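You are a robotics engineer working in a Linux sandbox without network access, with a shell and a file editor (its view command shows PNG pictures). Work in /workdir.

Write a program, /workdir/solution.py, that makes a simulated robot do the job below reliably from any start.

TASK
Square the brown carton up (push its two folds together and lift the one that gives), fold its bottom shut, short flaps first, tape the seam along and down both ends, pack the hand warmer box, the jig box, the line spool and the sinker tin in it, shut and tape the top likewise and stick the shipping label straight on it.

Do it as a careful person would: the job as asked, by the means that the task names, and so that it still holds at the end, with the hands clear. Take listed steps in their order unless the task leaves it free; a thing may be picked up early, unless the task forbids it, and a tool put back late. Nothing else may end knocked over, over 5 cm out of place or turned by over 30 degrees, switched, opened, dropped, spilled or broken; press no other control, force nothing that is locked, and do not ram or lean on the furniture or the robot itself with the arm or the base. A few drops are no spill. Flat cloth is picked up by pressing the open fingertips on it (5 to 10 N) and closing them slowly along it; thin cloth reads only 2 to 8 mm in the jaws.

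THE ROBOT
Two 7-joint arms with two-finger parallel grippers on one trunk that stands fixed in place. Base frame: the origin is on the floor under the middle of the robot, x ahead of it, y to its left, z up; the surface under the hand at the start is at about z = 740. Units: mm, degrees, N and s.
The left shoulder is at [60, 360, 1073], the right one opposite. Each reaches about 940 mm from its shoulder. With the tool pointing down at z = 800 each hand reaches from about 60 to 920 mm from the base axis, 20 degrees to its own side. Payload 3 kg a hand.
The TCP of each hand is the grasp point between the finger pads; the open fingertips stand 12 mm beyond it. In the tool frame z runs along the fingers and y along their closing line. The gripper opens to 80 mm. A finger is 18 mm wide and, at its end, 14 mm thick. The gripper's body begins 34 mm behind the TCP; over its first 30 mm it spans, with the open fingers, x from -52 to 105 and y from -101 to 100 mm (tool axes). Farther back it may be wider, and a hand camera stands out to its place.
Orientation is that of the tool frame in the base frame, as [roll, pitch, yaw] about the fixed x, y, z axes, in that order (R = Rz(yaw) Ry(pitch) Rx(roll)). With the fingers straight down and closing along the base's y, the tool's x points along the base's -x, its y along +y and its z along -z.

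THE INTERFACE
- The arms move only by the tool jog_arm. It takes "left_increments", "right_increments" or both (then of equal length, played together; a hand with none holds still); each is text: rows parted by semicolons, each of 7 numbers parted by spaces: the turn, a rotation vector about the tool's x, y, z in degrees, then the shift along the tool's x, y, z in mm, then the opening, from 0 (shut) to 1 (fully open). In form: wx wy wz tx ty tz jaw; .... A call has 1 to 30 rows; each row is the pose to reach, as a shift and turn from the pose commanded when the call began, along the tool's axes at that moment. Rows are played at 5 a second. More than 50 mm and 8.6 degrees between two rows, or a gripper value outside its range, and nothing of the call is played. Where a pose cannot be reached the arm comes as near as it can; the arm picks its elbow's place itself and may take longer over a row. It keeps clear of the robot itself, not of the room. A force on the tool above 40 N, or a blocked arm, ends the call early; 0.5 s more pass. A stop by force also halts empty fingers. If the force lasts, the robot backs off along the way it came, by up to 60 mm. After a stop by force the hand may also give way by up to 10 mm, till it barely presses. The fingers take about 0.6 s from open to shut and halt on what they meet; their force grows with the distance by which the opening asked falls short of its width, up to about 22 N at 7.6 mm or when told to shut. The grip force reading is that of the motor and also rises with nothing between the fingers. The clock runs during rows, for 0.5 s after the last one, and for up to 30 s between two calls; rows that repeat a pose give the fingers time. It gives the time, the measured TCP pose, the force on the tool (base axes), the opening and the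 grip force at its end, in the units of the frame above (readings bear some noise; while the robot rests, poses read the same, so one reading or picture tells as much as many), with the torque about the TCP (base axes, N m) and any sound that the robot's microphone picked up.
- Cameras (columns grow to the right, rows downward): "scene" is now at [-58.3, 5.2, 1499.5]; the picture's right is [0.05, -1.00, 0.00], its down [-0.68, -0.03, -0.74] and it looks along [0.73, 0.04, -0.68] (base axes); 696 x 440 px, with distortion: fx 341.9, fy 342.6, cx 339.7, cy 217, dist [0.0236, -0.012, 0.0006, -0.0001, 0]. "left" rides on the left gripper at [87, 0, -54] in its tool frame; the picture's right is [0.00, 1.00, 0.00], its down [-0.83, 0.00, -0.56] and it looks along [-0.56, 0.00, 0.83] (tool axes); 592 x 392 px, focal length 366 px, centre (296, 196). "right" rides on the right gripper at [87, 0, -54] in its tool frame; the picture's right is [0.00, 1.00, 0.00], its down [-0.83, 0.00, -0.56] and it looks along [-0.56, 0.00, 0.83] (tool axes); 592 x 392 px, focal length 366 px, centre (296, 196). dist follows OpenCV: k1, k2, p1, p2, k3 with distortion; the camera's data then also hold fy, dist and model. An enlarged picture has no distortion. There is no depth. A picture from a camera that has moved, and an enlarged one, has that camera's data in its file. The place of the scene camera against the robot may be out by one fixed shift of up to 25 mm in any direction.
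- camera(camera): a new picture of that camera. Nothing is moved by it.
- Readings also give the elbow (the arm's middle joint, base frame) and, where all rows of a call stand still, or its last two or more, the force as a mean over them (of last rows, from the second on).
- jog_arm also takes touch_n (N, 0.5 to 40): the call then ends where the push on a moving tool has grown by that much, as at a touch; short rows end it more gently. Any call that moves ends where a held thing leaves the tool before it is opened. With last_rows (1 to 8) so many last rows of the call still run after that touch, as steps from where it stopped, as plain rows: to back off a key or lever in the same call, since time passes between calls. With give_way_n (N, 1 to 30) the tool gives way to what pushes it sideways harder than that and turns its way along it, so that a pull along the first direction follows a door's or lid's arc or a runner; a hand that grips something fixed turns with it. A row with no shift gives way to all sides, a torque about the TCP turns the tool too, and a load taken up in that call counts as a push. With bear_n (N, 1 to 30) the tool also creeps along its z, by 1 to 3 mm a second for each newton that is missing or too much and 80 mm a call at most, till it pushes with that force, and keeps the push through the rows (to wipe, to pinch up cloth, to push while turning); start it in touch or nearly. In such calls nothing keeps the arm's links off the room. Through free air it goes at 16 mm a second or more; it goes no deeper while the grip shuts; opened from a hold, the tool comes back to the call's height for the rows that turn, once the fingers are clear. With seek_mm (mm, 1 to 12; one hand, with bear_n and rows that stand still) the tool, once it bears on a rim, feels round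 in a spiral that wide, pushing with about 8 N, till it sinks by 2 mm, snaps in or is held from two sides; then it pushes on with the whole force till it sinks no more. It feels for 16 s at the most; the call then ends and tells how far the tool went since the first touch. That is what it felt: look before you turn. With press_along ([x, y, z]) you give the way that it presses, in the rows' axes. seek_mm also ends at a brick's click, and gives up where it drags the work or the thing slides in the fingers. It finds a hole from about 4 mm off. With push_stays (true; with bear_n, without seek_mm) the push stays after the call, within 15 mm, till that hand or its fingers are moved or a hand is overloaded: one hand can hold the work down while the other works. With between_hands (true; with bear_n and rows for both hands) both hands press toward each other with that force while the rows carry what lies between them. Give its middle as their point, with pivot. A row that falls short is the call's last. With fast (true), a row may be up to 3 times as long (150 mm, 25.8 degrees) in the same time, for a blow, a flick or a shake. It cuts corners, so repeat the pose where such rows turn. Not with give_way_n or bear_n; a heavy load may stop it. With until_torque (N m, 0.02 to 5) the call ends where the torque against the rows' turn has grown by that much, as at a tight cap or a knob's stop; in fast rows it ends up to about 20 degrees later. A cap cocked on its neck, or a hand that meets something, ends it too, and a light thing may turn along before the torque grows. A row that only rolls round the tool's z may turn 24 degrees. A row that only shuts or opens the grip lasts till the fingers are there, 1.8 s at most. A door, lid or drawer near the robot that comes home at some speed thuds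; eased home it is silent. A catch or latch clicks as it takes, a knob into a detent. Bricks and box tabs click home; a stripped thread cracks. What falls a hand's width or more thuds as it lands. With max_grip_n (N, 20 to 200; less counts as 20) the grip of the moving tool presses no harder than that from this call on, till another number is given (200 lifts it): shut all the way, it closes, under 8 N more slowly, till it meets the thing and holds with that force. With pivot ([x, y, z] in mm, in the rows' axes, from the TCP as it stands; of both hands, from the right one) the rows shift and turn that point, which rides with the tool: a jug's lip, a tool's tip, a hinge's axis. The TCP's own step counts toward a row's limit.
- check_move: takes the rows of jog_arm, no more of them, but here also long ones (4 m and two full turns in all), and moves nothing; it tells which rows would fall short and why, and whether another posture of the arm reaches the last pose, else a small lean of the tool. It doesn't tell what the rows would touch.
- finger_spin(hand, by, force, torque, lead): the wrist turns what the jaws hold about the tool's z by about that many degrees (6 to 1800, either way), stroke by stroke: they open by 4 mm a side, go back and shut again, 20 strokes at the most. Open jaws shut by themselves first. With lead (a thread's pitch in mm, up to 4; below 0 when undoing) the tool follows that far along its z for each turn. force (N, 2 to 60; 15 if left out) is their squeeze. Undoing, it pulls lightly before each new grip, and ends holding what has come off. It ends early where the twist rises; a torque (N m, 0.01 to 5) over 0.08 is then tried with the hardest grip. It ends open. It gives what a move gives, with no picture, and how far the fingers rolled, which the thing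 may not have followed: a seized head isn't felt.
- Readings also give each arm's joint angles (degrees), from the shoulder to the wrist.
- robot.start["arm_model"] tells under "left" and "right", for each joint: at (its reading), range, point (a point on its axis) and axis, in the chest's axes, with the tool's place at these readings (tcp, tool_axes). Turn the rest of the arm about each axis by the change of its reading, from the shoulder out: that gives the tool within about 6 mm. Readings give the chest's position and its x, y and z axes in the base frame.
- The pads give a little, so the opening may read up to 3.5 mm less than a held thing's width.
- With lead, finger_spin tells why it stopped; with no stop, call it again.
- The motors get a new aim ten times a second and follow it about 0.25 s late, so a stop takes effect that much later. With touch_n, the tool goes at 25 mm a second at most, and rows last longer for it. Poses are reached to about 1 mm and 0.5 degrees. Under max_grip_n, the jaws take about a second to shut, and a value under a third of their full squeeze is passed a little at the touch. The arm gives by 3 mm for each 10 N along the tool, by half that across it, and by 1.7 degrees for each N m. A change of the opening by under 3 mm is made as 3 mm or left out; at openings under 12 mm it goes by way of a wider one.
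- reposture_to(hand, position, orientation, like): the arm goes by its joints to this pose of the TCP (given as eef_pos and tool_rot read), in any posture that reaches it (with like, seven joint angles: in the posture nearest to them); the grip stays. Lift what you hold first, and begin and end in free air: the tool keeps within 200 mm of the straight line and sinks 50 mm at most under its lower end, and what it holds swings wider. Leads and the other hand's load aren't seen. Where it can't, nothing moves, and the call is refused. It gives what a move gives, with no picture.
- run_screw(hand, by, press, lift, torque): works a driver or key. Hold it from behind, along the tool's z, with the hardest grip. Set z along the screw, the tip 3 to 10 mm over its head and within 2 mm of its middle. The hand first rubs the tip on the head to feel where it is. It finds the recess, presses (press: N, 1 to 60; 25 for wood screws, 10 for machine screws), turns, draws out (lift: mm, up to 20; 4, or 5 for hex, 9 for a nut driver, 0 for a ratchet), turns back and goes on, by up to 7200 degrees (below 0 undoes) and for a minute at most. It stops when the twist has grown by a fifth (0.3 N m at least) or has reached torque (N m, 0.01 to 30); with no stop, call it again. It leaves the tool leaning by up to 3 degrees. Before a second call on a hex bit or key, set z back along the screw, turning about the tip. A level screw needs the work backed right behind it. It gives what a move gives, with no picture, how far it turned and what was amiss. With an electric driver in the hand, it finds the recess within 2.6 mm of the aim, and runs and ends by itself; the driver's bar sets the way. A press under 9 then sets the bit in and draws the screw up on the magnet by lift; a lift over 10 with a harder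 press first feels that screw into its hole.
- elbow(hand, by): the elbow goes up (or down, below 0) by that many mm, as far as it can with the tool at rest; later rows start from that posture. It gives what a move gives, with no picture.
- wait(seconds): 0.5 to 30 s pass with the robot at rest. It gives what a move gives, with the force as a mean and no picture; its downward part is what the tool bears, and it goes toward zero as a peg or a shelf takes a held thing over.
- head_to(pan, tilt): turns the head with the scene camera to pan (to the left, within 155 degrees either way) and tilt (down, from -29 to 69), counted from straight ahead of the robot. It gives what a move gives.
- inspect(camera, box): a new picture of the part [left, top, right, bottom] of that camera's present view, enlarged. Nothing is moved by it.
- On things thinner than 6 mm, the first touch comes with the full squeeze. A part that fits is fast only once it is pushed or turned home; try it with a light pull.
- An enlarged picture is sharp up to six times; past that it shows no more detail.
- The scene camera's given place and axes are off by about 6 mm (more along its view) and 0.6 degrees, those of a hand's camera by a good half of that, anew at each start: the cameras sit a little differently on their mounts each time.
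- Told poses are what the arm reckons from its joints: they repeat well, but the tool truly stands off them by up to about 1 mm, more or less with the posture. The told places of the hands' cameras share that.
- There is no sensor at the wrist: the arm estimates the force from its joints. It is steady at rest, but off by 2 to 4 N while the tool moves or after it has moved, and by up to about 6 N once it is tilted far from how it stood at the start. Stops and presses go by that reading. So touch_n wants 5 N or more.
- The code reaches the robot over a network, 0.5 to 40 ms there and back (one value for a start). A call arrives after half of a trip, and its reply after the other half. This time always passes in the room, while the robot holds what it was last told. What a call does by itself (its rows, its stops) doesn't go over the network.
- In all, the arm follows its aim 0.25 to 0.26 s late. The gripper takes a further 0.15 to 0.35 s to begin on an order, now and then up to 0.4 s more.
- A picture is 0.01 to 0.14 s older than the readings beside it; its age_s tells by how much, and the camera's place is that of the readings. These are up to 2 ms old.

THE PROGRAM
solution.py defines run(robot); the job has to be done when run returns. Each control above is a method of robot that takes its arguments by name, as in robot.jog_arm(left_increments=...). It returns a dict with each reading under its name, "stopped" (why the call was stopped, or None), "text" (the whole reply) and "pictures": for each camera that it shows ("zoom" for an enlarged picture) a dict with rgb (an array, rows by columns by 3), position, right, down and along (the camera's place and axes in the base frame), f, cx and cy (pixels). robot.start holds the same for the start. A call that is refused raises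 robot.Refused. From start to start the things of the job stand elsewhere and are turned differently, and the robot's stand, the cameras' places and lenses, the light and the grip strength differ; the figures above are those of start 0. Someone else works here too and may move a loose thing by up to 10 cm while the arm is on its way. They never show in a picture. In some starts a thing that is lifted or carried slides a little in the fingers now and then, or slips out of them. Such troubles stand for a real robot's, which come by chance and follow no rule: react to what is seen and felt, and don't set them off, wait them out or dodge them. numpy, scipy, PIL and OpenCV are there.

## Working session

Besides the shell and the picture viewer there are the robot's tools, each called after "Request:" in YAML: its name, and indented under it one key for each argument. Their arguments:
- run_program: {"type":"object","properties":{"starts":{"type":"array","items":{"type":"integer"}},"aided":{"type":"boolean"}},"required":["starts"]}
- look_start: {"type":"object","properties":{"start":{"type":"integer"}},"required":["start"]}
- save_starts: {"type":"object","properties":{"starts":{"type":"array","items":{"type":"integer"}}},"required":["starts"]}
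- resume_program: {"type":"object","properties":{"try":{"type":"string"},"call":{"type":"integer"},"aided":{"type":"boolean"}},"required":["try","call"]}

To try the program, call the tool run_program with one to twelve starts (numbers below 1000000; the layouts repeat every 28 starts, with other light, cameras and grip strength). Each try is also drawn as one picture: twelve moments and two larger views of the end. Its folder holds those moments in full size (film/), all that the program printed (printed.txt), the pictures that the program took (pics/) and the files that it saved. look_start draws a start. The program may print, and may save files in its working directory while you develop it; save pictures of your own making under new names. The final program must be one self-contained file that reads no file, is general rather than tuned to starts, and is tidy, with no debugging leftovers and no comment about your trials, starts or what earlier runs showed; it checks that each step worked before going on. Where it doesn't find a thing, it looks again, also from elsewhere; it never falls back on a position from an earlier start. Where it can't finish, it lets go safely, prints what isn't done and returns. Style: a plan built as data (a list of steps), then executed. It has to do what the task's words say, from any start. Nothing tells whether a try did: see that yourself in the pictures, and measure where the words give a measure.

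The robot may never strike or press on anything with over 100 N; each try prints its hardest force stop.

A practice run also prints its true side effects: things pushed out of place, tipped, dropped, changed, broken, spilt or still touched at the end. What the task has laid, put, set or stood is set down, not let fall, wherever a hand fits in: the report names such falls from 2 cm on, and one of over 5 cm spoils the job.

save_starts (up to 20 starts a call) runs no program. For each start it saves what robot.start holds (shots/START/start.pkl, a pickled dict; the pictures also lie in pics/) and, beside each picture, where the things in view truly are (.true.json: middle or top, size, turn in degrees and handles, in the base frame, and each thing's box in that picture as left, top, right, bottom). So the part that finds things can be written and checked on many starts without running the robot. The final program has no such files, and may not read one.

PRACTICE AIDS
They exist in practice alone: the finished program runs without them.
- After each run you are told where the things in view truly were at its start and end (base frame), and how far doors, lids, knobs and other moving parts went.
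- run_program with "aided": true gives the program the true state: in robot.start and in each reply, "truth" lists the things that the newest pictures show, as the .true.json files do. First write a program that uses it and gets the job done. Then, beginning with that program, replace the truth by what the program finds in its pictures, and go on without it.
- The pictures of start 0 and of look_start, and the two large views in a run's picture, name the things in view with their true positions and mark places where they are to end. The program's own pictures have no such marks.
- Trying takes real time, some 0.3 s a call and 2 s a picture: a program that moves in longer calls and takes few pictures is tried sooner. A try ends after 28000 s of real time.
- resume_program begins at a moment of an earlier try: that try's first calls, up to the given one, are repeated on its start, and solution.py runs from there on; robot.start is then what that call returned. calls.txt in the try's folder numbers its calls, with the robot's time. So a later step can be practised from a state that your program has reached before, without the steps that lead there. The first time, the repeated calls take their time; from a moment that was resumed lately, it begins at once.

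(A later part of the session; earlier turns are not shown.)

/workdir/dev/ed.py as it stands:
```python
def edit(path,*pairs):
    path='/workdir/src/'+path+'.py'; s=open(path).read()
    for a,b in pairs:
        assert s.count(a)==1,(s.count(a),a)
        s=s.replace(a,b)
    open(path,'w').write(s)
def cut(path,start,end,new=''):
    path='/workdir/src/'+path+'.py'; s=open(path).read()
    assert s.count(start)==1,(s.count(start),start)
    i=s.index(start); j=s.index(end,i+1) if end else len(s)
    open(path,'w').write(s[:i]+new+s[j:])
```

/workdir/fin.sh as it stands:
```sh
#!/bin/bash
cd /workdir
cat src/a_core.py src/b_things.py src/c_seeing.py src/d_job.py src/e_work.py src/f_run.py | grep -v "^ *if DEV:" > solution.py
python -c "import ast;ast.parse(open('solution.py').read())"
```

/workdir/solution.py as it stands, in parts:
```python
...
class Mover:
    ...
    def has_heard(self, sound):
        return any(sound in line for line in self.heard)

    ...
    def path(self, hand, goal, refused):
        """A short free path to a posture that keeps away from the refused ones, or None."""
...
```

```bash
cd /workdir && ls runs/091_start101 | head -20; grep -n "heard\|snap" runs/091_start101/log.txt | tail -20 | cut -c1-260; cat mk.sh
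```

```text
calls.txt
film
film.png
log.txt
pics
printed.txt
solution.py
state0.pkl
state1.pkl
state10.pkl
state11.pkl
state12.pkl
state13.pkl
state14.pkl
state15.pkl
state16.pkl
state17.pkl
state18.pkl
state19.pkl
state2.pkl
305:243 t406 jog r8 q-73,64,86,126,-96,11,58 | L 556,7,932 F-4,3,21 g48 R 654,-197,1084 F-2,1,7 g22 | heard: rip
306:244 t406 jog r2 q-73,64,86,127,-100,12,63 | L 556,7,932 F-4,3,21 g48 R 648,-187,1085 F-2,0,6 g22 | heard: rip
311:249 t416 jog r7 q-69,64,89,128,-111,17,76 | L 610,41,934 F-3,2,18 g0 R 622,-138,1084 F-2,0,5 g22 | heard: rip, rip
312:250 t418 jog r9 q-64,66,92,131,-120,25,89 | L 610,41,934 F-3,1,18 g0 R 588,-74,1084 F-2,-1,6 g22 | heard: rip
313:251 t424 jog r30 q17,38,60,114,-116,92,58 | L 610,41,934 F-2,-0,18 g0 R 450,184,1014 F-5,3,2 g23 | heard: rip
314:252 t425 jog r1 q17,39,60,114,-117,92,59 | L 610,41,934 F-2,0,18 g0 R 450,183,1008 F-6,4,3 g23 | heard: rip
315:253 t427 jog r7 q19,42,58,114,-119,93,61 | L 610,41,934 F-2,0,18 g0 R 450,184,978 F-4,5,1 g23 | heard: rip
319:257 t432 jog r2 q-9,32,75,123,-113,71,75 | L 610,41,934 F-2,0,19 g0 R 480,130,1034 F-5,5,-1 g22 | heard: snap
692:557 t915 jog r7 q-66,61,82,128,-138,30,75 | L 567,-1,858 F-4,3,16 g48 R 648,-174,990 F1,-5,-0 g22 | heard: rip
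693:558 t917 jog r8 q-68,57,86,128,-130,28,72 | L 567,-1,858 F-4,4,16 g48 R 647,-172,1027 F-2,-3,-4 g22 | heard: rip
694:559 t920 jog r11 q-68,56,88,129,-126,29,72 | L 567,-1,858 F-4,4,16 g48 R 637,-156,1047 F-2,-0,1 g22 | heard: rip
696:561 t921 jog r2 q-68,55,89,130,-127,30,73 | L 567,-1,858 F-4,4,17 g48 R 632,-145,1047 F-0,-1,6 g22 | heard: rip
697:562 t924 jog r8 q-69,69,78,123,-113,9,68 | L 567,-1,858 F-4,3,17 g48 R 664,-206,1011 F-0,2,5 g22 | heard: rip, rip
703:568 t934 jog r7 q-67,75,82,127,-125,19,79 | L 621,33,860 F-7,1,19 g0 R 632,-146,1010 F-2,1,4 g22 | heard: rip, rip
704:569 t936 jog r9 q-62,78,85,130,-133,28,88 | L 621,33,860 F-7,1,19 g0 R 599,-83,1010 F-2,-2,7 g22 | heard: rip
705:570 t943 jog r30 q16,51,60,114,-126,97,61 | L 622,32,860 F-5,-1,18 g0 R 463,177,941 F-5,3,0 g23 | heard: rip
706:571 t943 jog r1 q16,51,59,114,-127,97,62 | L 622,32,860 F-5,-1,18 g0 R 464,177,935 F-4,6,2 g23 | heard: rip
707:572 t945 jog r7 q18,55,57,113,-129,98,63 | L 622,32,860 F-5,-0,19 g0 R 462,176,905 F-4,3,2 g23 | heard: rip
708:573 t948 jog r9 q4,49,66,120,-126,88,72 | L 622,32,860 F-4,-1,18 g0 R 480,147,941 F-3,1,-2 g22 | heard: snap, rip
714:579 t960 rep r q12,42,70,95,-85,90,84 d3 | L 466,383,1198 F-2,0,0 g0 R 470,190,1070 F-1,-1,-1 g22 | heard: snap
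#!/bin/bash
# mk.sh LAST TRIES [run step]
cd /workdir
R=None; [ -n "$3" ] && R="'$(ls -d /workdir/runs/$3*)/state$4.pkl'"
{ cat src/a_core.py src/b_things.py src/c_seeing.py src/d_job.py src/e_work.py src/z_aid.py src/z_run.py; echo "LAST=$1; TRIES=$2; RESUME=$R; AT=${5:-0}; PATCH=\"$6\""; } > solution.py
python -c "import ast;ast.parse(open('solution.py').read())"
```

```bash
cd /workdir && grep -h "snap" runs/08[4-9]*/log.txt runs/09*/log.txt | sed 's/.*heard: //' | sort | uniq -c; grep -h "snap" runs/091*/log.txt runs/089*/log.txt | awk '{print $3,$4,$NF}' | sort | uniq -c; sed -n 1,76p src/z_run.py | grep -n "heard"
```

```text
     33 rip, snap, rip
     72 snap
      3 snap, rip
     47 jog r2 snap
     23 jog r7 rip
      1 jog r9 rip
      1 rep r snap
65:        print('%d@%d'%(k,n0),*sorted(set(h[7:].replace('a ','') for h in job.mover.heard)),*([job.site.p[:2],round(job.site.yaw)] if k==1 else []),end='; '); job.mover.heard.clear()
72:        if np.linalg.norm(f(s.aim['right']))<170: print('   ro',f(s.measured('right')).round().astype(int),'aim',f(s.aim['right']).round().astype(int),'F',F.round().astype(int),'g',s.gap('right'),*[l[7:] for l in s.last['text'].split('\n') if l.startswith('heard')])
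```

```bash
cd /workdir && python - <<'E'
import sys; sys.path.insert(0,'dev')
from ed import edit
edit('a_core',('''        return any(sound in line for line in self.heard)
''','''        return any(sound in line for line in self.heard)

    def heard_last(self, sound):
        return bool(self.heard) and sound in self.heard[-1].split(",")[-1]
'''))
edit('e_work',('''            if not mover.has_heard("snap"):
''','''            if not mover.heard_last("snap"):
'''))
E
grep -n "heard_last" src/*; ./fin.sh; wc solution.py; cat src/f_run.py; sed -n 680,866p src/e_work.py
```

```text
src/a_core.py:388:    def heard_last(self, sound):
src/e_work.py:605:            if not mover.heard_last("snap"):
  2681  14678 127575 solution.py


def run(robot):
    job = Job(robot)
    for number, step in enumerate(PLAN):
        if not job.carry_out(*step):
            job.give_up()
            print("Not done: " + "; ".join(title for title, *_ in PLAN[number:]))
            return
    job.withdraw()
    print("The carton is packed, taped and labelled.")
        return inside.sum() * (view.depth(self.carton.p - Z * 25) / view.f) ** 2 > 150

    def pack(self, name):
        mover, item = self.mover, ITEMS[name]
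        if name in self.packed:
            return
        self.take(name)
        script = self.ready(lambda carton: packing_script(carton, item))
        self.check_hold("left")
        mover.perform(script[:-1], True)
        mover.move(**script[-1])
        if mover.measured("left").p[2] - packing_pose(self.carton, item).p[2] > 14:
            raise Trouble("the hand doesn't get down into the carton")
        self.let_go("left", (item.width + 12) / 80)
        mover.shift("left", Z * 50, step=12)
        mover.shift("left", Z * 80)
        if not self.is_inside(name):
            raise Trouble("the %s isn't in the carton" % name)
        self.packed.add(name)
        self.see_carton()

    # ---- the label

    def label_place(self):
        """Where the carton is to stand for its label, which hand takes that, and on which side its camera goes."""
        def assess(option):
            spot, hold = option
            peel, lay = peel_script(self.spots[LABEL], *hold), lay_script(spot, *hold) + dab_script(spot, hold[0])
            spare = 0 if spot is self.carton else 10
            if (gap_to(sweep(peel), [carton_box(spot, 3)]) > 10 + spare and self.on_table(spot.p) > 90 + spare
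                    and gap_to(sweep(lay), self.fixtures()) > spare):
                margin = min(reach[hold], self.margin(lay))
                return margin + 4 if margin < 0 or not spare else min(margin, self.slide_leans(spot)[0])

        reach = {hold: self.margin(peel_script(self.spots[LABEL], *hold)) for hold in itertools.product(HANDS, (1, -1))}
        spots = [Spot(self.carton.p + heading(yaw) * shift, yaw)
                 for shift in range(-260, 201, 20) for yaw in (135, 120, 110, 100, 90, 80, 70)]
        spots.sort(key=lambda spot: math.dist(spot.p, self.carton.p) + 1.5 * abs(spot.yaw - self.carton.yaw))
        options = itertools.product([self.carton] + spots, [hold for hold in reach if reach[hold] > 2])
        option = self.first_fit(options, assess, 5, 60)[1]
        if not option:
            raise NoRoom("there is no room to take the label")
        return option

    def see_label(self):
        """How the label has shifted and turned in the fingers, to the other hand's camera."""
        holder = self.label_hold[0]
        hand = self.mover.measured(holder)
        sheet = [block((-LABEL_WIDTH / 2, 0, -LABEL_LENGTH / 2), (LABEL_WIDTH / 2, 0, LABEL_LENGTH / 2))]

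        def model(values):
            held = held_label(*values)
            return set_at(sheet, hand.p + hand.R @ held.p, hand.R @ held.R)
        view = self.eyes.zoom(other(holder), hand.p + hand.R[:, 2] * 60, 130)
        found = fit([view], Looks(("white",), ("table", "card", "amber", "dark")), model,
                    [(0, 0, 0, 0)], (4, 3, 3, 4), 0.7, (3, 1, 1, 10))
        if DEV: print('label',found.values.round(1),round(found.seen,2),round(found.wrong,2),end=' ')
        if found.seen < 0.2:
            self.held[holder] = self.mover.load[holder] = None
            raise Trouble("the label isn't in the fingers")
        sure = found.wrong < 0.1 and (np.abs(found.values) < (25, 20, 20, 35)).all()
        return found.values[:3] * (np.abs(found.values[:3]) > (5, 3, 2)) * sure

    def take_label(self):
        if LABEL in self.held.values():
            return
        if LABEL not in self.spots:
            self.find(LABEL)
        for _ in range(5):
            label = self.spots[LABEL]
            spot, self.label_hold = self.label_place()
            hand = self.label_hold[0]
            if spot is not self.carton:
                self.slide(spot)
                continue
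            self.mover.grip(**{hand: 1.0})
            views = [self.look_from(hand, label.p, label.yaw, 260)]
            if not self.locate(LABEL, views):
                self.find(FEEDER)
                self.find(LABEL)
            elif math.dist(label.p, self.spots[LABEL].p) < 10:
                break
        else:
            raise Trouble("the way to the label doesn't come clear")
        self.mover.perform(peel_script(self.spots[LABEL], *self.label_hold))
        self.forget(LABEL)
        self.held[hand], self.mover.load[hand] = LABEL, rod((0, 0, 20), (0, 0, 90), 40)

    def stick_label(self):
        if not self.label_laid:
            self.take_label()
        mover, hand = self.mover, self.label_hold[0]
        if self.label_laid:
            self.rework(lambda carton: [{other(hand): [dab(facing(carton, hand), -42, 110, 0.45)]},
                                        *dab_script(carton, hand)])
        else:
            self.ready(lambda carton: lay_script(carton, *self.label_hold))
            script = lay_script(self.carton, *self.label_hold, self.see_label())
            mover.move(**script[0], step=10)
            self.label_laid, self.held[hand], mover.load[hand] = True, None, None
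            mover.perform(script[1:] + dab_script(self.carton, hand), True)
        views = self.see_carton()
        meant = Spot(facing(self.carton, hand).at(0, LABEL_OFFSET), self.carton.yaw)
        kind = KINDS[LABEL]._replace(looks=Looks(("white",), ("card", "amber", "table")), z=self.carton.p[2] + 53)
        stuck = fit_kind(views, kind, [meant])
        if DEV: print('stuck',stuck and ((stuck.p-meant.p)[:2].round(1),round(stuck.yaw-meant.yaw,1)),end=' ')
        if not stuck or abs(stuck.yaw - meant.yaw) > 5 or math.dist(stuck.p[:2], meant.p[:2]) > 40:
            self.label_laid = not self.locate(LABEL, self.eyes.look(self.spots[FEEDER].p, 130))
            raise Trouble("the label doesn't lie flat and straight on the carton")

    # ---- after trouble

    def clear_hands(self):
        """Lets go of the carton and lifts the hands off the work, the one with the tape gun first."""
        mover = self.mover
        for hand in HANDS:
            if self.held[hand] and not self.holds(hand):
                self.forget(self.held[hand])
                self.held[hand] = mover.load[hand] = None
        for hand in HANDS[::-1]:
            if not self.held[hand] and mover.aim[hand].jaw < 0.3:
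                mover.grip(**{hand: 0.5})
            pose = mover.aim[hand]
            if clearances(*mover.body(hand), mover.boxes()).min() < 30:
                with contextlib.suppress(Trouble, mover.robot.Refused):
                    mover.move(**{hand: [pose.backed(15).raised(15), pose.backed(30).raised(130)]}, step=20)

    def recover(self):
        self.clear_hands()
        if self.carton and self.site:
            self.see_carton()
            self.glance()
            for name in {*ITEMS, GUN} & {*self.held.values()}:
                self.put_down(name)
            for name in {*ITEMS, GUN} - {*self.spots, *self.packed}:
                if name in ITEMS and self.form.z == UPRIGHT and self.is_inside(name):
                    self.packed.add(name)
                else:
                    self.find(name)

    def carry_out(self, title, action, *arguments):
        """Does one step of the plan, trying again after trouble; False if it can't be done."""
        self.slack = 0.0
        for attempt in range(ATTEMPTS):
            try:
                self.mover.variety = 2.0 * max(attempt - 1, 0)
                if attempt:
                    self.recover()
                action(self, *arguments)
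                return True
            except (Trouble, self.mover.robot.Refused) as trouble:
                print("%s: %s" % (title, trouble))
                if DEV: print('   at #%d'%self.mover.robot.n); self.mover.robot.say('TROUBLE',trouble)
                self.slack += 4 * isinstance(trouble, NoRoom)
        return False

    def give_up(self):
        """Puts back what the hands hold, and takes them out of the way."""
        self.clear_hands()
        for name in {*self.held.values()} & {*self.taken_from}:
            with contextlib.suppress(Trouble, self.mover.robot.Refused):
                self.put(name, self.taken_from[name])
        self.withdraw()

    def withdraw(self):
        with contextlib.suppress(Trouble, self.mover.robot.Refused):
            self.mover.park(*HANDS)


PLAN = [
    ("find the things", Job.survey),
    ("choose a place to work", Job.choose_site),
    ("square the carton up", Job.square_up),
    ("stand it bottom up", Job.stand, INVERTED),
    ("fold the short bottom flaps", Job.fold, False),
    ("fold the long bottom flaps", Job.fold, True),
    ("tape the bottom", Job.tape),
    ("lay it on its side", Job.lay_down),
    ("stand it upright", Job.stand, UPRIGHT),
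    ("bend the short top flaps apart", Job.spread, False),
    ("bend the long top flaps apart", Job.spread, True),
    *[("pack the " + name, Job.pack, name) for name in ITEMS],
    ("fold the short top flaps", Job.fold, False),
    ("fold the long top flaps", Job.fold, True),
    ("tape the top", Job.tape),
    ("stick the label on", Job.stick_label),
    ("put the tape gun back", Job.return_gun)]
```

Request:
run_program:
  starts: [102,103,104,105,106,107,108,109,110,111,112,113]

```text
start 102: the program ran to its end; ended at 1087 s after 632 calls; force stops 0; side effects: line spool was let fall 3 cm into its place; sinker tin was let fall 3 cm into its place; picture: runs/094_start102/film.png
truly, at the start (base frame, mm): brown carton middle [577.0, -214.0, 742.0], turned -88.0 degrees; hand warmer box middle [748.0, 114.0, 757.0], turned -139.0 degrees; brown carton inside top [532.0, -216.0, 818.0], turned -88.0 degrees; jig box middle [548.0, 1.0, 753.0], turned -70.0 degrees; line spool middle [508.0, 196.0, 752.0], turned -27.0 degrees; sinker tin middle [584.0, 105.0, 754.0], turned -165.0 degrees; shipping label middle [770.0, -32.0, 815.0], turned -81.0 degrees; brown carton left wall middle [576.0, -189.0, 748.0], turned to 2.0 degrees (shut 90.0, open 0.0); brown carton left bottom flap middle [491.0, -192.0, 748.0], turned to 0.0 degrees (shut 90.0, open 0.0); brown carton front bottom flap middle [488.0, -218.0, 742.0], turned to 0.0 degrees (shut 90.0, open 0.0); brown carton back wall middle [583.0, -364.0, 751.0], turned to 178.0 degrees (shut 90.0, open 0.0); brown carton back bottom flap middle [494.0, -367.0, 751.0], turned to 0.0 degrees (shut 90.0, open 0.0); brown carton left top flap middle [661.0, -186.0, 748.0], turned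 to 0.0 degrees (shut 90.0, open 0.0); brown carton front top flap middle [666.0, -211.0, 742.0], turned to 0.0 degrees (shut 90.0, open 0.0); brown carton back top flap middle [671.0, -361.0, 751.0], turned to 0.0 degrees (shut 90.0, open 0.0)
truly, at the end (base frame, mm): brown carton middle [588.0, 113.0, 792.0], turned -71.0 degrees; shipping label middle [540.0, 102.0, 845.0], turned -161.0 degrees; brown carton left top flap middle [495.0, 147.0, 839.0], turned to 89.9 degrees (shut 90.0, open 0.0)
truly, parts that move: brown carton left wall turns from 90 (shut) to 0 (open) degrees: 2 at the start, 2 to 135.1 on the way, 89.2 at the end; brown carton left bottom flap turns from 90 (shut) to 0 (open) degrees: 0 at the start, 0 to 143.9 on the way, 89.7 at the end; brown carton front bottom flap turns from 90 (shut) to 0 (open) degrees: 0 at the start, 0 to 90.3 on the way, 90 at the end; brown carton back wall turns from 90 (shut) to 0 (open) degrees: 178 at the start, 45 to 178 on the way, 90.8 at the end; brown carton back bottom flap turns from 90 (shut) to 0 (open) degrees: 0 at the start, -2.9 to 90.3 on the way, 90 at the end; brown carton left top flap turns from 90 (shut) to 0 (open) degrees: 0 at the start, -80.2 to 138.7 on the way, 89.9 at the end; brown carton front top flap turns from 90 (shut) to 0 (open) degrees: 0 at the start, -86.6 to 90.3 on the way, 90.3 at the end; brown carton back top flap turns from 90 (shut) to 0 (open) degrees: 0 at the start, -87.2 to 90.3 on the way, 90 at the end
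The carton is packed, taped and labelled.

start 103: the program ran to its end; ended at 1021 s after 592 calls; force stops 0; side effects: hand warmer box was let fall 2 cm into its place; jig box was let fall 2 cm into its place; line spool was let fall 3 cm into its place; picture: runs/094_start103/film.png
truly, at the start (base frame, mm): brown carton middle [650.0, -125.0, 742.0], turned -90.0 degrees; hand warmer box middle [650.0, 74.0, 757.0], turned -63.0 degrees; brown carton inside top [605.0, -125.0, 818.0], turned -90.0 degrees; jig box middle [537.0, 93.0, 753.0], turned 72.0 degrees; line spool middle [499.0, 245.0, 752.0], turned -159.0 degrees; sinker tin middle [600.0, 209.0, 754.0], turned -42.0 degrees; shipping label middle [798.0, 132.0, 815.0], turned -121.0 degrees; brown carton back bottom flap middle [561.0, -275.0, 751.0], turned to 0.0 degrees (shut 90.0, open 0.0); brown carton front bottom flap middle [561.0, -125.0, 742.0], turned to 0.0 degrees (shut 90.0, open 0.0); brown carton left bottom flap middle [565.0, -100.0, 748.0], turned to 0.0 degrees (shut 90.0, open 0.0); brown carton back wall middle [650.0, -275.0, 751.0], turned to 178.0 degrees (shut 90.0, open 0.0); brown carton left wall middle [650.0, -100.0, 748.0], turned to 2.0 degrees (shut 90.0, open 0.0); label feeder middle [820.0, 118.0, 777.0], turned -121.0 degrees; brown carton left top flap middle [735.0, -100.0, 748.0], turned to 0.0 degrees (shut 90.0, open 0.0); brown carton back top flap middle [739.0, -275.0, 751.0], turned to 0.0 degrees (shut 90.0, open 0.0); brown carton front top flap middle [739.0, -125.0, 742.0], turned to 0.0 degrees (shut 90.0, open 0.0)
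truly, at the end (base frame, mm): brown carton middle [662.0, -16.0, 792.0], turned -63.0 degrees; shipping label middle [619.0, -35.0, 845.0], turned -153.0 degrees
truly, parts that move: brown carton back bottom flap turns from 90 (shut) to 0 (open) degrees: 0 at the start, -2.9 to 90.3 on the way, 90 at the end; brown carton front bottom flap turns from 90 (shut) to 0 (open) degrees: 0 at the start, 0 to 90.3 on the way, 90 at the end; brown carton left bottom flap turns from 90 (shut) to 0 (open) degrees: 0 at the start, 0 to 139.6 on the way, 89.7 at the end; brown carton back wall turns from 90 (shut) to 0 (open) degrees: 178 at the start, 45 to 178 on the way, 90.6 at the end; brown carton left wall turns from 90 (shut) to 0 (open) degrees: 2 at the start, 2 to 135.1 on the way, 89.4 at the end; brown carton left top flap turns from 90 (shut) to 0 (open) degrees: 0 at the start, -80.3 to 138.7 on the way, 90 at the end; brown carton back top flap turns from 90 (shut) to 0 (open) degrees: 0 at the start, -87.3 to 90.3 on the way, 90.1 at the end; brown carton front top flap turns from 90 (shut) to 0 (open) degrees: 0 at the start, -85 to 90.3 on the way, 90.3 at the end
The carton is packed, taped and labelled.

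start 104: the program ran to its end; ended at 1194 s after 719 calls; force stops 0; side effects: jig box was let fall 2 cm into its place; sinker tin was let fall 2 cm into its place; picture: runs/094_start104/film.png
truly, at the start (base frame, mm): brown carton middle [600.0, -225.0, 742.0], turned -90.0 degrees; hand warmer box middle [644.0, 13.0, 757.0], turned -117.0 degrees; brown carton inside top [555.0, -225.0, 818.0], turned -90.0 degrees; jig box middle [534.0, 169.0, 753.0], turned 1.0 degrees; line spool middle [480.0, -43.0, 752.0], turned 157.0 degrees; sinker tin middle [630.0, 121.0, 754.0], turned 55.0 degrees; shipping label middle [771.0, -64.0, 815.0], turned -64.0 degrees; brown carton left bottom flap middle [515.0, -200.0, 748.0], turned to 0.0 degrees (shut 90.0, open 0.0); brown carton front bottom flap middle [511.0, -225.0, 742.0], turned to 0.0 degrees (shut 90.0, open 0.0); brown carton back bottom flap middle [511.0, -375.0, 751.0], turned to 0.0 degrees (shut 90.0, open 0.0); brown carton left wall middle [600.0, -200.0, 748.0], turned to 2.0 degrees (shut 90.0, open 0.0); brown carton back wall middle [600.0, -375.0, 751.0], turned to 178.0 degrees (shut 90.0, open 0.0); brown carton left top flap middle [685.0, -200.0, 748.0], turned to 0.0 degrees (shut 90.0, open 0.0); brown carton front top flap middle [689.0, -225.0, 742.0], turned to 0.0 degrees (shut 90.0, open 0.0); brown carton back top flap middle [689.0, -375.0, 751.0], turned to 0.0 degrees (shut 90.0, open 0.0); label feeder middle [795.0, -53.0, 777.0], turned -64.0 degrees
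truly, at the end (base frame, mm): brown carton middle [599.0, 41.0, 792.0], turned -61.0 degrees; shipping label middle [559.0, 18.0, 845.0], turned -151.0 degrees
truly, parts that move: brown carton left bottom flap turns from 90 (shut) to 0 (open) degrees: 0 at the start, 0 to 144.7 on the way, 89.7 at the end; brown carton front bottom flap turns from 90 (shut) to 0 (open) degrees: 0 at the start, 0 to 90.3 on the way, 90 at the end; brown carton back bottom flap turns from 90 (shut) to 0 (open) degrees: 0 at the start, -2.8 to 90.3 on the way, 90 at the end; brown carton left wall turns from 90 (shut) to 0 (open) degrees: 2 at the start, 2 to 135.1 on the way, 89.2 at the end; brown carton back wall turns from 90 (shut) to 0 (open) degrees: 178 at the start, 45 to 178 on the way, 90.8 at the end; brown carton left top flap turns from 90 (shut) to 0 (open) degrees: 0 at the start, -80.2 to 138.7 on the way, 90 at the end; brown carton front top flap turns from 90 (shut) to 0 (open) degrees: 0 at the start, -85.8 to 90.3 on the way, 90.3 at the end; brown carton back top flap turns from 90 (shut) to 0 (open) degrees: 0 at the start, -86.6 to 90.3 on the way, 90 at the end
tape the bottom: stopped (right hand): the held thing left the tool; the commanded pose is now the measured one
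tape the top: stopped in row 4 (right hand): the held thing left the tool; the commanded pose is now the measured one
The carton is packed, taped and labelled.

start 105: the program ran to its end; ended at 1107 s after 641 calls; force stops 0; side effects: hand warmer box was let fall 2 cm into its place; jig box was let fall 2 cm into its place; line spool was let fall 3 cm into its place; picture: runs/094_start105/film.png
truly, at the start (base frame, mm): brown carton middle [700.0, -125.0, 742.0], turned -90.0 degrees; hand warmer box middle [655.0, 124.0, 757.0], turned 45.0 degrees; brown carton inside top [655.0, -125.0, 818.0], turned -90.0 degrees; jig box middle [666.0, 28.0, 753.0], turned 3.0 degrees; line spool middle [575.0, 276.0, 752.0], turned 67.0 degrees; sinker tin middle [688.0, 278.0, 754.0], turned -10.0 degrees; shipping label middle [795.0, 92.0, 815.0], turned -100.0 degrees; brown carton back bottom flap middle [611.0, -275.0, 751.0], turned to 0.0 degrees (shut 90.0, open 0.0); brown carton right bottom flap middle [615.0, -300.0, 744.0], turned to -0.0 degrees (shut 90.0, open 0.0); brown carton back wall middle [700.0, -275.0, 751.0], turned to 178.0 degrees (shut 90.0, open 0.0); brown carton front bottom flap middle [611.0, -125.0, 742.0], turned to 0.0 degrees (shut 90.0, open 0.0); brown carton back top flap middle [789.0, -275.0, 751.0], turned to 0.0 degrees (shut 90.0, open 0.0); brown carton left bottom flap middle [615.0, -100.0, 748.0], turned to 0.0 degrees (shut 90.0, open 0.0); blue tape gun middle [728.0, -493.0, 769.0], turned 20.0 degrees; brown carton left wall middle [700.0, -100.0, 748.0], turned to 2.0 degrees (shut 90.0, open 0.0); brown carton front top flap middle [789.0, -125.0, 742.0], turned to 0.0 degrees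 (shut 90.0, open 0.0)
truly, at the end (base frame, mm): brown carton middle [708.0, -20.0, 792.0], turned -60.0 degrees; shipping label middle [672.0, -41.0, 845.0], turned -150.0 degrees
truly, parts that move: brown carton back bottom flap turns from 90 (shut) to 0 (open) degrees: 0 at the start, -2.9 to 90.3 on the way, 90 at the end; brown carton right bottom flap turns from 90 (shut) to 0 (open) degrees: -0 at the start, -0 to 139.5 on the way, 89.7 at the end; brown carton back wall turns from 90 (shut) to 0 (open) degrees: 178 at the start, 45 to 178 on the way, 90.2 at the end; brown carton front bottom flap turns from 90 (shut) to 0 (open) degrees: 0 at the start, 0 to 90.3 on the way, 90 at the end; brown carton back top flap turns from 90 (shut) to 0 (open) degrees: 0 at the start, -87 to 90.3 on the way, 90.1 at the end; brown carton left bottom flap turns from 90 (shut) to 0 (open) degrees: 0 at the start, 0 to 140.8 on the way, 89.7 at the end; brown carton left wall turns from 90 (shut) to 0 (open) degrees: 2 at the start, 2 to 135.1 on the way, 89.8 at the end; brown carton front top flap turns from 90 (shut) to 0 (open) degrees: 0 at the start, -84.5 to 90.3 on the way, 90.3 at the end
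The carton is packed, taped and labelled.

start 106: the program ran to its end; ended at 1185 s after 681 calls; force stops 0; side effects: hand warmer box was let fall 2 cm into its place; jig box was let fall 2 cm into its place; line spool was let fall 2 cm into its place; sinker tin was let fall 2 cm into its place; picture: runs/094_start106/film.png
truly, at the start (base frame, mm): brown carton middle [700.0, -225.0, 742.0], turned -90.0 degrees; hand warmer box middle [690.0, 24.0, 757.0], turned -68.0 degrees; brown carton inside top [655.0, -225.0, 818.0], turned -90.0 degrees; jig box middle [582.0, 1.0, 753.0], turned -64.0 degrees; line spool middle [627.0, 182.0, 752.0], turned 156.0 degrees; sinker tin middle [737.0, 165.0, 754.0], turned -68.0 degrees; shipping label middle [856.0, -12.0, 815.0], turned -75.0 degrees; brown carton left bottom flap middle [615.0, -200.0, 748.0], turned to 0.0 degrees (shut 90.0, open 0.0); brown carton front bottom flap middle [611.0, -225.0, 742.0], turned to 0.0 degrees (shut 90.0, open 0.0); brown carton back bottom flap middle [611.0, -375.0, 751.0], turned to 0.0 degrees (shut 90.0, open 0.0); brown carton left wall middle [700.0, -200.0, 748.0], turned to 2.0 degrees (shut 90.0, open 0.0); brown carton back wall middle [700.0, -375.0, 751.0], turned to 178.0 degrees (shut 90.0, open 0.0); label feeder middle [881.0, -5.0, 777.0], turned -75.0 degrees
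truly, at the end (base frame, mm): brown carton middle [707.0, -208.0, 792.0], turned -80.0 degrees; shipping label middle [659.0, -214.0, 845.0], turned -170.0 degrees; brown carton right top flap middle [641.0, -284.0, 839.0], turned to 89.9 degrees (shut 90.0, open 0.0); brown carton back top flap middle [593.0, -228.0, 843.0], turned to 90.0 degrees (shut 90.0, open 0.0)
truly, parts that move: brown carton left bottom flap turns from 90 (shut) to 0 (open) degrees: 0 at the start, 0 to 140.9 on the way, 89.7 at the end; brown carton front bottom flap turns from 90 (shut) to 0 (open) degrees: 0 at the start, 0 to 90.3 on the way, 90 at the end; brown carton back bottom flap turns from 90 (shut) to 0 (open) degrees: 0 at the start, -2.9 to 90.3 on the way, 90 at the end; brown carton left wall turns from 90 (shut) to 0 (open) degrees: 2 at the start, 2 to 135.1 on the way, 89.6 at the end; brown carton back wall turns from 90 (shut) to 0 (open) degrees: 178 at the start, 45 to 178 on the way, 90.4 at the end; brown carton left top flap turns from 90 (shut) to 0 (open) degrees: 0 at the start, -79.6 to 138.6 on the way, 89.9 at the end; brown carton front top flap turns from 90 (shut) to 0 (open) degrees: 0 at the start, -85.9 to 90.3 on the way, 90.2 at the end; brown carton right bottom flap turns from 90 (shut) to 0 (open) degrees: -0 at the start, -0 to 144 on the way, 89.7 at the end
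The carton is packed, taped and labelled.

start 107: the program ran to its end; ended at 1132 s after 662 calls; force stops 0; side effects: jig box was let fall 2 cm into its place; line spool was let fall 3 cm into its place; picture: runs/094_start107/film.png
truly, at the start (base frame, mm): brown carton middle [650.0, -225.0, 742.0], turned -90.0 degrees; hand warmer box middle [616.0, -62.0, 757.0], turned -77.0 degrees; brown carton inside top [605.0, -225.0, 818.0], turned -90.0 degrees; jig box middle [682.0, 48.0, 753.0], turned -4.0 degrees; line spool middle [528.0, -35.0, 752.0], turned 67.0 degrees; sinker tin middle [561.0, 111.0, 754.0], turned 53.0 degrees; shipping label middle [812.0, -35.0, 815.0], turned -96.0 degrees; brown carton back bottom flap middle [561.0, -375.0, 751.0], turned to 0.0 degrees (shut 90.0, open 0.0); brown carton front bottom flap middle [561.0, -225.0, 742.0], turned to 0.0 degrees (shut 90.0, open 0.0); brown carton left bottom flap middle [565.0, -200.0, 748.0], turned to 0.0 degrees (shut 90.0, open 0.0); brown carton back wall middle [650.0, -375.0, 751.0], turned to 178.0 degrees (shut 90.0, open 0.0); brown carton left wall middle [650.0, -200.0, 748.0], turned to 2.0 degrees (shut 90.0, open 0.0); brown carton back top flap middle [739.0, -375.0, 751.0], turned to 0.0 degrees (shut 90.0, open 0.0)
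truly, at the end (base frame, mm): brown carton middle [716.0, -164.0, 792.0], turned -71.0 degrees; shipping label middle [671.0, -178.0, 845.0], turned -160.0 degrees
truly, parts that move: brown carton back bottom flap turns from 90 (shut) to 0 (open) degrees: 0 at the start, -2.9 to 90.3 on the way, 90 at the end; brown carton front bottom flap turns from 90 (shut) to 0 (open) degrees: 0 at the start, 0 to 90.3 on the way, 90 at the end; brown carton left bottom flap turns from 90 (shut) to 0 (open) degrees: 0 at the start, 0 to 144.2 on the way, 89.7 at the end; brown carton back wall turns from 90 (shut) to 0 (open) degrees: 178 at the start, 45 to 178 on the way, 90.6 at the end; brown carton left wall turns from 90 (shut) to 0 (open) degrees: 2 at the start, 2 to 135.1 on the way, 89.4 at the end; brown carton back top flap turns from 90 (shut) to 0 (open) degrees: 0 at the start, -86.9 to 90.3 on the way, 90 at the end; brown carton left top flap turns from 90 (shut) to 0 (open) degrees: 0 at the start, -80.2 to 137.7 on the way, 89.9 at the end; brown carton front top flap turns from 90 (shut) to 0 (open) degrees: 0 at the start, -85.3 to 90.3 on the way, 90.2 at the end
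The carton is packed, taped and labelled.

start 108: the program ran to its end; ended at 1120 s after 648 calls; force stops 0; side effects: jig box was let fall 3 cm into its place; line spool was let fall 2 cm into its place; picture: runs/094_start108/film.png
truly, at the start (base frame, mm): brown carton middle [700.0, -125.0, 742.0], turned -90.0 degrees; hand warmer box middle [691.0, 70.0, 757.0], turned 82.0 degrees; brown carton inside top [655.0, -125.0, 818.0], turned -90.0 degrees; jig box middle [596.0, 176.0, 753.0], turned 173.0 degrees; line spool middle [637.0, 269.0, 752.0], turned -166.0 degrees; sinker tin middle [747.0, 210.0, 754.0], turned -57.0 degrees; shipping label middle [877.0, 53.0, 815.0], turned -110.0 degrees; brown carton back bottom flap middle [611.0, -275.0, 751.0], turned to 0.0 degrees (shut 90.0, open 0.0); brown carton front bottom flap middle [611.0, -125.0, 742.0], turned to 0.0 degrees (shut 90.0, open 0.0); brown carton left bottom flap middle [615.0, -100.0, 748.0], turned to 0.0 degrees (shut 90.0, open 0.0); brown carton right bottom flap middle [615.0, -300.0, 744.0], turned to -0.0 degrees (shut 90.0, open 0.0); brown carton back wall middle [700.0, -275.0, 751.0], turned to 178.0 degrees (shut 90.0, open 0.0); brown carton left wall middle [700.0, -100.0, 748.0], turned to 2.0 degrees (shut 90.0, open 0.0); brown carton back top flap middle [789.0, -275.0, 751.0], turned to 0.0 degrees (shut 90.0, open 0.0); brown carton left top flap middle [785.0, -100.0, 748.0], turned to 0.0 degrees (shut 90.0, open 0.0); brown carton front top flap middle [789.0, -125.0, 742.0], turned to 0.0 degrees (shut 90.0, open 0.0)
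truly, at the end (base frame, mm): brown carton middle [699.0, -25.0, 792.0], turned -62.0 degrees; shipping label middle [659.0, -44.0, 845.0], turned -152.0 degrees
truly, parts that move: brown carton back bottom flap turns from 90 (shut) to 0 (open) degrees: 0 at the start, -2.9 to 90.3 on the way, 90 at the end; brown carton front bottom flap turns from 90 (shut) to 0 (open) degrees: 0 at the start, 0 to 90.3 on the way, 90 at the end; brown carton left bottom flap turns from 90 (shut) to 0 (open) degrees: 0 at the start, 0 to 138.4 on the way, 89.7 at the end; brown carton right bottom flap turns from 90 (shut) to 0 (open) degrees: -0 at the start, -0 to 146.2 on the way, 89.7 at the end; brown carton back wall turns from 90 (shut) to 0 (open) degrees: 178 at the start, 45 to 178 on the way, 90.5 at the end; brown carton left wall turns from 90 (shut) to 0 (open) degrees: 2 at the start, 2 to 135.1 on the way, 89.5 at the end; brown carton back top flap turns from 90 (shut) to 0 (open) degrees: 0 at the start, -86.8 to 90.3 on the way, 90.1 at the end; brown carton left top flap turns from 90 (shut) to 0 (open) degrees: 0 at the start, -80.1 to 138.7 on the way, 90 at the end
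square the carton up: stopped in row 4 (left hand): the held thing left the tool; the commanded pose is now the measured one
The carton is packed, taped and labelled.

start 109: the program ran to its end; ended at 1295 s after 739 calls; force stops 0; side effects: hand warmer box was let fall 2 cm into its place; jig box was let fall 3 cm into its place; line spool was let fall 3 cm into its place; picture: runs/094_start109/film.png
truly, at the start (base frame, mm): brown carton middle [650.0, -225.0, 742.0], turned -90.0 degrees; hand warmer box middle [687.0, 31.0, 757.0], turned -14.0 degrees; brown carton inside top [605.0, -225.0, 818.0], turned -90.0 degrees; jig box middle [529.0, -49.0, 753.0], turned 86.0 degrees; line spool middle [629.0, 149.0, 752.0], turned 80.0 degrees; sinker tin middle [641.0, -85.0, 754.0], turned -7.0 degrees; shipping label middle [818.0, -4.0, 815.0], turned -81.0 degrees; brown carton back bottom flap middle [561.0, -375.0, 751.0], turned to 0.0 degrees (shut 90.0, open 0.0); brown carton back wall middle [650.0, -375.0, 751.0], turned to 178.0 degrees (shut 90.0, open 0.0); brown carton front bottom flap middle [561.0, -225.0, 742.0], turned to 0.0 degrees (shut 90.0, open 0.0); brown carton left bottom flap middle [565.0, -200.0, 748.0], turned to 0.0 degrees (shut 90.0, open 0.0); brown carton left wall middle [650.0, -200.0, 748.0], turned to 2.0 degrees (shut 90.0, open 0.0); brown carton back top flap middle [739.0, -375.0, 751.0], turned to 0.0 degrees (shut 90.0, open 0.0); brown carton front top flap middle [739.0, -225.0, 742.0], turned to 0.0 degrees (shut 90.0, open 0.0); brown carton left top flap middle [735.0, -200.0, 748.0], turned to 0.0 degrees (shut 90.0, open 0.0); label feeder middle [844.0, 0.0, 777.0],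 turned -81.0 degrees
truly, at the end (base frame, mm): brown carton middle [713.0, -181.0, 792.0], turned -81.0 degrees; shipping label middle [669.0, -186.0, 845.0], turned -171.0 degrees
truly, parts that move: brown carton back bottom flap turns from 90 (shut) to 0 (open) degrees: 0 at the start, -2.9 to 90.3 on the way, 90 at the end; brown carton back wall turns from 90 (shut) to 0 (open) degrees: 178 at the start, 45 to 178 on the way, 90.7 at the end; brown carton front bottom flap turns from 90 (shut) to 0 (open) degrees: 0 at the start, 0 to 90.3 on the way, 90 at the end; brown carton left bottom flap turns from 90 (shut) to 0 (open) degrees: 0 at the start, 0 to 143.3 on the way, 89.7 at the end; brown carton left wall turns from 90 (shut) to 0 (open) degrees: 2 at the start, 2 to 135.1 on the way, 89.3 at the end; brown carton back top flap turns from 90 (shut) to 0 (open) degrees: 0 at the start, -86.5 to 90.3 on the way, 90 at the end; brown carton front top flap turns from 90 (shut) to 0 (open) degrees: 0 at the start, -86.6 to 90.3 on the way, 90.2 at the end; brown carton left top flap turns from 90 (shut) to 0 (open) degrees: 0 at the start, -80.2 to 136.9 on the way, 89.9 at the end
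tape the bottom: stopped (right hand): the held thing left the tool; the commanded pose is now the measured one
The carton is packed, taped and labelled.

start 110: the program ran to its end; ended at 1114 s after 646 calls; force stops 0; side effects: hand warmer box was let fall 2 cm into its place; jig box was let fall 2 cm into its place; line spool was let fall 3 cm into its place; sinker tin was let fall 3 cm into its place; picture: runs/094_start110/film.png
truly, at the start (base frame, mm): brown carton middle [650.0, -225.0, 742.0], turned -90.0 degrees; hand warmer box middle [541.0, 37.0, 757.0], turned 82.0 degrees; brown carton inside top [605.0, -225.0, 818.0], turned -90.0 degrees; jig box middle [514.0, -87.0, 753.0], turned -20.0 degrees; line spool middle [627.0, 211.0, 752.0], turned 9.0 degrees; sinker tin middle [638.0, -79.0, 754.0], turned 121.0 degrees; shipping label middle [748.0, 86.0, 815.0], turned -55.0 degrees; brown carton back bottom flap middle [561.0, -375.0, 751.0], turned to 0.0 degrees (shut 90.0, open 0.0); brown carton back wall middle [650.0, -375.0, 751.0], turned to 178.0 degrees (shut 90.0, open 0.0); brown carton front bottom flap middle [561.0, -225.0, 742.0], turned to 0.0 degrees (shut 90.0, open 0.0); label feeder middle [770.0, 101.0, 777.0], turned -55.0 degrees; brown carton left bottom flap middle [565.0, -200.0, 748.0], turned to 0.0 degrees (shut 90.0, open 0.0); brown carton back top flap middle [739.0, -375.0, 751.0], turned to 0.0 degrees (shut 90.0, open 0.0); brown carton left wall middle [650.0, -200.0, 748.0], turned to 2.0 degrees (shut 90.0, open 0.0); brown carton front top flap middle [739.0, -225.0, 742.0], turned to 0.0 degrees (shut 90.0, open 0.0); brown carton left top flap middle [735.0, -200.0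, 748.0], turned to 0.0 degrees (shut 90.0, open 0.0)
truly, at the end (base frame, mm): shipping label middle [670.0, -148.0, 845.0], turned -151.0 degrees
truly, parts that move: brown carton back bottom flap turns from 90 (shut) to 0 (open) degrees: 0 at the start, -2.9 to 90.3 on the way, 90 at the end; brown carton back wall turns from 90 (shut) to 0 (open) degrees: 178 at the start, 45 to 178 on the way, 90.7 at the end; brown carton front bottom flap turns from 90 (shut) to 0 (open) degrees: 0 at the start, 0 to 90.3 on the way, 90 at the end; brown carton left bottom flap turns from 90 (shut) to 0 (open) degrees: 0 at the start, 0 to 142.1 on the way, 89.7 at the end; brown carton back top flap turns from 90 (shut) to 0 (open) degrees: 0 at the start, -88.2 to 90.3 on the way, 90 at the end; brown carton left wall turns from 90 (shut) to 0 (open) degrees: 2 at the start, 2 to 135.1 on the way, 89.3 at the end; brown carton front top flap turns from 90 (shut) to 0 (open) degrees: 0 at the start, -86.4 to 90.3 on the way, 90.3 at the end; brown carton left top flap turns from 90 (shut) to 0 (open) degrees: 0 at the start, -80.4 to 138.7 on the way, 90 at the end
The carton is packed, taped and labelled.

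start 111: the program ran to its end; ended at 1054 s after 601 calls; force stops 0; side effects: jig box was let fall 2 cm into its place; line spool was let fall 3 cm into its place; sinker tin was let fall 3 cm into its place; picture: runs/094_start111/film.png
truly, at the start (base frame, mm): brown carton middle [650.0, -125.0, 742.0], turned -90.0 degrees; hand warmer box middle [675.0, 42.0, 757.0], turned 176.0 degrees; brown carton inside top [605.0, -125.0, 818.0], turned -90.0 degrees; jig box middle [544.0, 34.0, 753.0], turned 88.0 degrees; line spool middle [620.0, 134.0, 752.0], turned -84.0 degrees; sinker tin middle [605.0, 306.0, 754.0], turned 86.0 degrees; shipping label middle [801.0, 129.0, 815.0], turned -105.0 degrees; brown carton back bottom flap middle [561.0, -275.0, 751.0], turned to 0.0 degrees (shut 90.0, open 0.0); brown carton right bottom flap middle [565.0, -300.0, 744.0], turned to -0.0 degrees (shut 90.0, open 0.0); brown carton back wall middle [650.0, -275.0, 751.0], turned to 178.0 degrees (shut 90.0, open 0.0); brown carton front bottom flap middle [561.0, -125.0, 742.0], turned to 0.0 degrees (shut 90.0, open 0.0); brown carton left bottom flap middle [565.0, -100.0, 748.0], turned to 0.0 degrees (shut 90.0, open 0.0); brown carton back top flap middle [739.0, -275.0, 751.0], turned to 0.0 degrees (shut 90.0, open 0.0); brown carton left wall middle [650.0, -100.0, 748.0], turned to 2.0 degrees (shut 90.0, open 0.0); brown carton front top flap middle [739.0, -125.0, 742.0], turned to 0.0 degrees (shut 90.0, open 0.0); brown carton left top flap middle [735.0, -100.0, 748.0], turned to 0.0 degrees (shut 90.0, open 0.0)
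truly, at the end (base frame, mm): brown carton middle [664.0, -23.0, 792.0], turned -64.0 degrees; shipping label middle [624.0, -42.0, 845.0], turned -154.0 degrees
truly, parts that move: brown carton back bottom flap turns from 90 (shut) to 0 (open) degrees: 0 at the start, -2.9 to 90.3 on the way, 90 at the end; brown carton right bottom flap turns from 90 (shut) to 0 (open) degrees: -0 at the start, -0 to 141 on the way, 89.7 at the end; brown carton back wall turns from 90 (shut) to 0 (open) degrees: 178 at the start, 45 to 178 on the way, 90.4 at the end; brown carton front bottom flap turns from 90 (shut) to 0 (open) degrees: 0 at the start, 0 to 90.3 on the way, 90 at the end; brown carton left bottom flap turns from 90 (shut) to 0 (open) degrees: 0 at the start, 0 to 138.2 on the way, 89.7 at the end; brown carton back top flap turns from 90 (shut) to 0 (open) degrees: 0 at the start, -87.1 to 90.3 on the way, 90.1 at the end; brown carton left wall turns from 90 (shut) to 0 (open) degrees: 2 at the start, 2 to 135.1 on the way, 89.6 at the end; brown carton front top flap turns from 90 (shut) to 0 (open) degrees: 0 at the start, -85.4 to 90.3 on the way, 90.3 at the end
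The carton is packed, taped and labelled.

start 112: the program ran to its end; ended at 1118 s after 656 calls; force stops 0; side effects: hand warmer box was let fall 2 cm into its place; line spool was let fall 2 cm into its place; sinker tin was let fall 3 cm into its place; picture: runs/094_start112/film.png
truly, at the start (base frame, mm): hand warmer box middle [611.0, 194.0, 757.0], turned 17.0 degrees; brown carton inside top [705.0, -175.0, 818.0], turned -90.0 degrees; jig box middle [848.0, 223.0, 753.0], turned -110.0 degrees; line spool middle [742.0, 150.0, 752.0], turned -27.0 degrees; sinker tin middle [672.0, -3.0, 754.0], turned -27.0 degrees; shipping label middle [858.0, 48.0, 815.0], turned -84.0 degrees; brown carton back bottom flap middle [661.0, -325.0, 751.0], turned to 0.0 degrees (shut 90.0, open 0.0); brown carton front bottom flap middle [661.0, -175.0, 742.0], turned to 0.0 degrees (shut 90.0, open 0.0); brown carton left bottom flap middle [665.0, -150.0, 748.0], turned to 0.0 degrees (shut 90.0, open 0.0); brown carton right bottom flap middle [665.0, -350.0, 744.0], turned to -0.0 degrees (shut 90.0, open 0.0); brown carton back wall middle [750.0, -325.0, 751.0], turned to 178.0 degrees (shut 90.0, open 0.0); parts board middle [660.0, 1020.0, 754.0], turned -90.0 degrees; brown carton left wall middle [750.0, -150.0, 748.0], turned to 2.0 degrees (shut 90.0, open 0.0)
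truly, at the end (base frame, mm): brown carton middle [756.0, -116.0, 792.0], turned -70.0 degrees; shipping label middle [712.0, -131.0, 845.0], turned -160.0 degrees
truly, parts that move: brown carton back bottom flap turns from 90 (shut) to 0 (open) degrees: 0 at the start, -2.9 to 90.3 on the way, 90 at the end; brown carton front bottom flap turns from 90 (shut) to 0 (open) degrees: 0 at the start, 0 to 90.3 on the way, 90 at the end; brown carton left bottom flap turns from 90 (shut) to 0 (open) degrees: 0 at the start, 0 to 140 on the way, 89.7 at the end; brown carton right bottom flap turns from 90 (shut) to 0 (open) degrees: -0 at the start, -0 to 140.8 on the way, 89.7 at the end; brown carton back wall turns from 90 (shut) to 0 (open) degrees: 178 at the start, 45 to 178 on the way, 90.4 at the end; brown carton left wall turns from 90 (shut) to 0 (open) degrees: 2 at the start, 2 to 135.1 on the way, 89.6 at the end; brown carton left top flap turns from 90 (shut) to 0 (open) degrees: 0 at the start, -80.6 to 138.7 on the way, 89.9 at the end; brown carton front top flap turns from 90 (shut) to 0 (open) degrees: 0 at the start, -85.6 to 90.3 on the way, 90.3 at the end
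square the carton up: there is no room to square the carton up
The carton is packed, taped and labelled.

start 113: the program ran to its end; ended at 1072 s after 621 calls; force stops 0; side effects: hand warmer box was let fall 2 cm into its place; picture: runs/094_start113/film.png
truly, at the start (base frame, mm): brown carton middle [720.0, -203.0, 742.0], turned -100.0 degrees; hand warmer box middle [801.0, 170.0, 757.0], turned 7.0 degrees; brown carton inside top [676.0, -195.0, 818.0], turned -100.0 degrees; jig box middle [557.0, -24.0, 753.0], turned -173.0 degrees; line spool middle [656.0, 238.0, 752.0], turned -60.0 degrees; sinker tin middle [668.0, 31.0, 754.0], turned 74.0 degrees; shipping label middle [840.0, -2.0, 815.0], turned -76.0 degrees; brown carton back bottom flap middle [606.0, -334.0, 751.0], turned to 0.0 degrees (shut 90.0, open 0.0); brown carton front bottom flap middle [633.0, -187.0, 742.0], turned to 0.0 degrees (shut 90.0, open 0.0); brown carton left bottom flap middle [641.0, -163.0, 748.0], turned to 0.0 degrees (shut 90.0, open 0.0); brown carton back wall middle [694.0, -350.0, 751.0], turned to 178.0 degrees (shut 90.0, open 0.0); brown carton left wall middle [725.0, -178.0, 748.0], turned to 2.0 degrees (shut 90.0, open 0.0); brown carton back top flap middle [781.0, -366.0, 751.0], turned to 0.0 degrees (shut 90.0, open 0.0); brown carton front top flap middle [808.0, -218.0, 742.0], turned to 0.0 degrees (shut 90.0, open 0.0); brown carton left top flap middle [808.0, -193.0, 748.0], turned to 0.0 degrees (shut 90.0, open 0.0); label feeder middle [865.0, 4.0, 777.0], turned -76.0 degrees
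truly, at the end (base frame, mm): brown carton middle [770.0, -178.0, 792.0], turned -71.0 degrees; shipping label middle [729.0, -192.0, 845.0], turned -161.0 degrees
truly, parts that move: brown carton back bottom flap turns from 90 (shut) to 0 (open) degrees: 0 at the start, -2.9 to 90.3 on the way, 90 at the end; brown carton front bottom flap turns from 90 (shut) to 0 (open) degrees: 0 at the start, 0 to 90.3 on the way, 90 at the end; brown carton left bottom flap turns from 90 (shut) to 0 (open) degrees: 0 at the start, 0 to 142.1 on the way, 89.7 at the end; brown carton back wall turns from 90 (shut) to 0 (open) degrees: 178 at the start, 45 to 178 on the way, 90.6 at the end; brown carton left wall turns from 90 (shut) to 0 (open) degrees: 2 at the start, 2 to 135.1 on the way, 89.4 at the end; brown carton back top flap turns from 90 (shut) to 0 (open) degrees: 0 at the start, -86.4 to 90.3 on the way, 90 at the end; brown carton front top flap turns from 90 (shut) to 0 (open) degrees: 0 at the start, -85.5 to 90.3 on the way, 90.2 at the end; brown carton left top flap turns from 90 (shut) to 0 (open) degrees: 0 at the start, -79.8 to 138.7 on the way, 89.9 at the end
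The carton is packed, taped and labelled.
```

```bash
cd /workdir && cp solution.py dev/final_v4.py && cat dev/ends.py && python dev/ends.py 094 0 6 && cp pics/m.png pics/m1.png && python dev/ends.py 094 6 12 && cp pics/m.png pics/m2.png
```

```text
import sys,glob,json,os,re
import numpy as np
from PIL import Image,ImageEnhance,ImageDraw
# ends.py run [first last]: the last three zooms (scene, left, right) on the carton of each try
ds=sorted(glob.glob('/workdir/runs/%s_*'%sys.argv[1]),key=lambda d:int(d.split('start')[-1]))
if len(sys.argv)>2: ds=ds[int(sys.argv[2]):int(sys.argv[3])]
S=300
W=Image.new('RGB',(S*len(ds),S*3))
for c,d in enumerate(ds):
    fs=sorted(glob.glob(d+'/pics/*zoom.png'),key=lambda f:int(f.split('/')[-1].split('_')[0]))
    got={}
    for f in fs[::-1]:
        j=json.load(open(f[:-4]+'.json')); p=j['position']; cam=0 if abs(p[1])<100 and p[0]<100 else 1 if p[1]>0 else 2
        if cam==0 and 0 not in got and len(got)==0: continue
        if cam not in got: got[cam]=f
        if len(got)==3: break
    for r,f in got.items():
        i=Image.open(f).convert('RGB'); w,h=i.size; s=int(h*.3)
        i=ImageEnhance.Brightness(i.crop((w//2-s,h//2-s,w//2+s,h//2+s)).resize((S,S),Image.LANCZOS)).enhance(1.25)
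        ImageDraw.Draw(i).text((2,2),d.split('_')[-1]+' '+os.path.basename(f)[:3],fill='yellow')
        W.paste(i,(S*c,S*r))
W.save('/workdir/pics/m.png')
```

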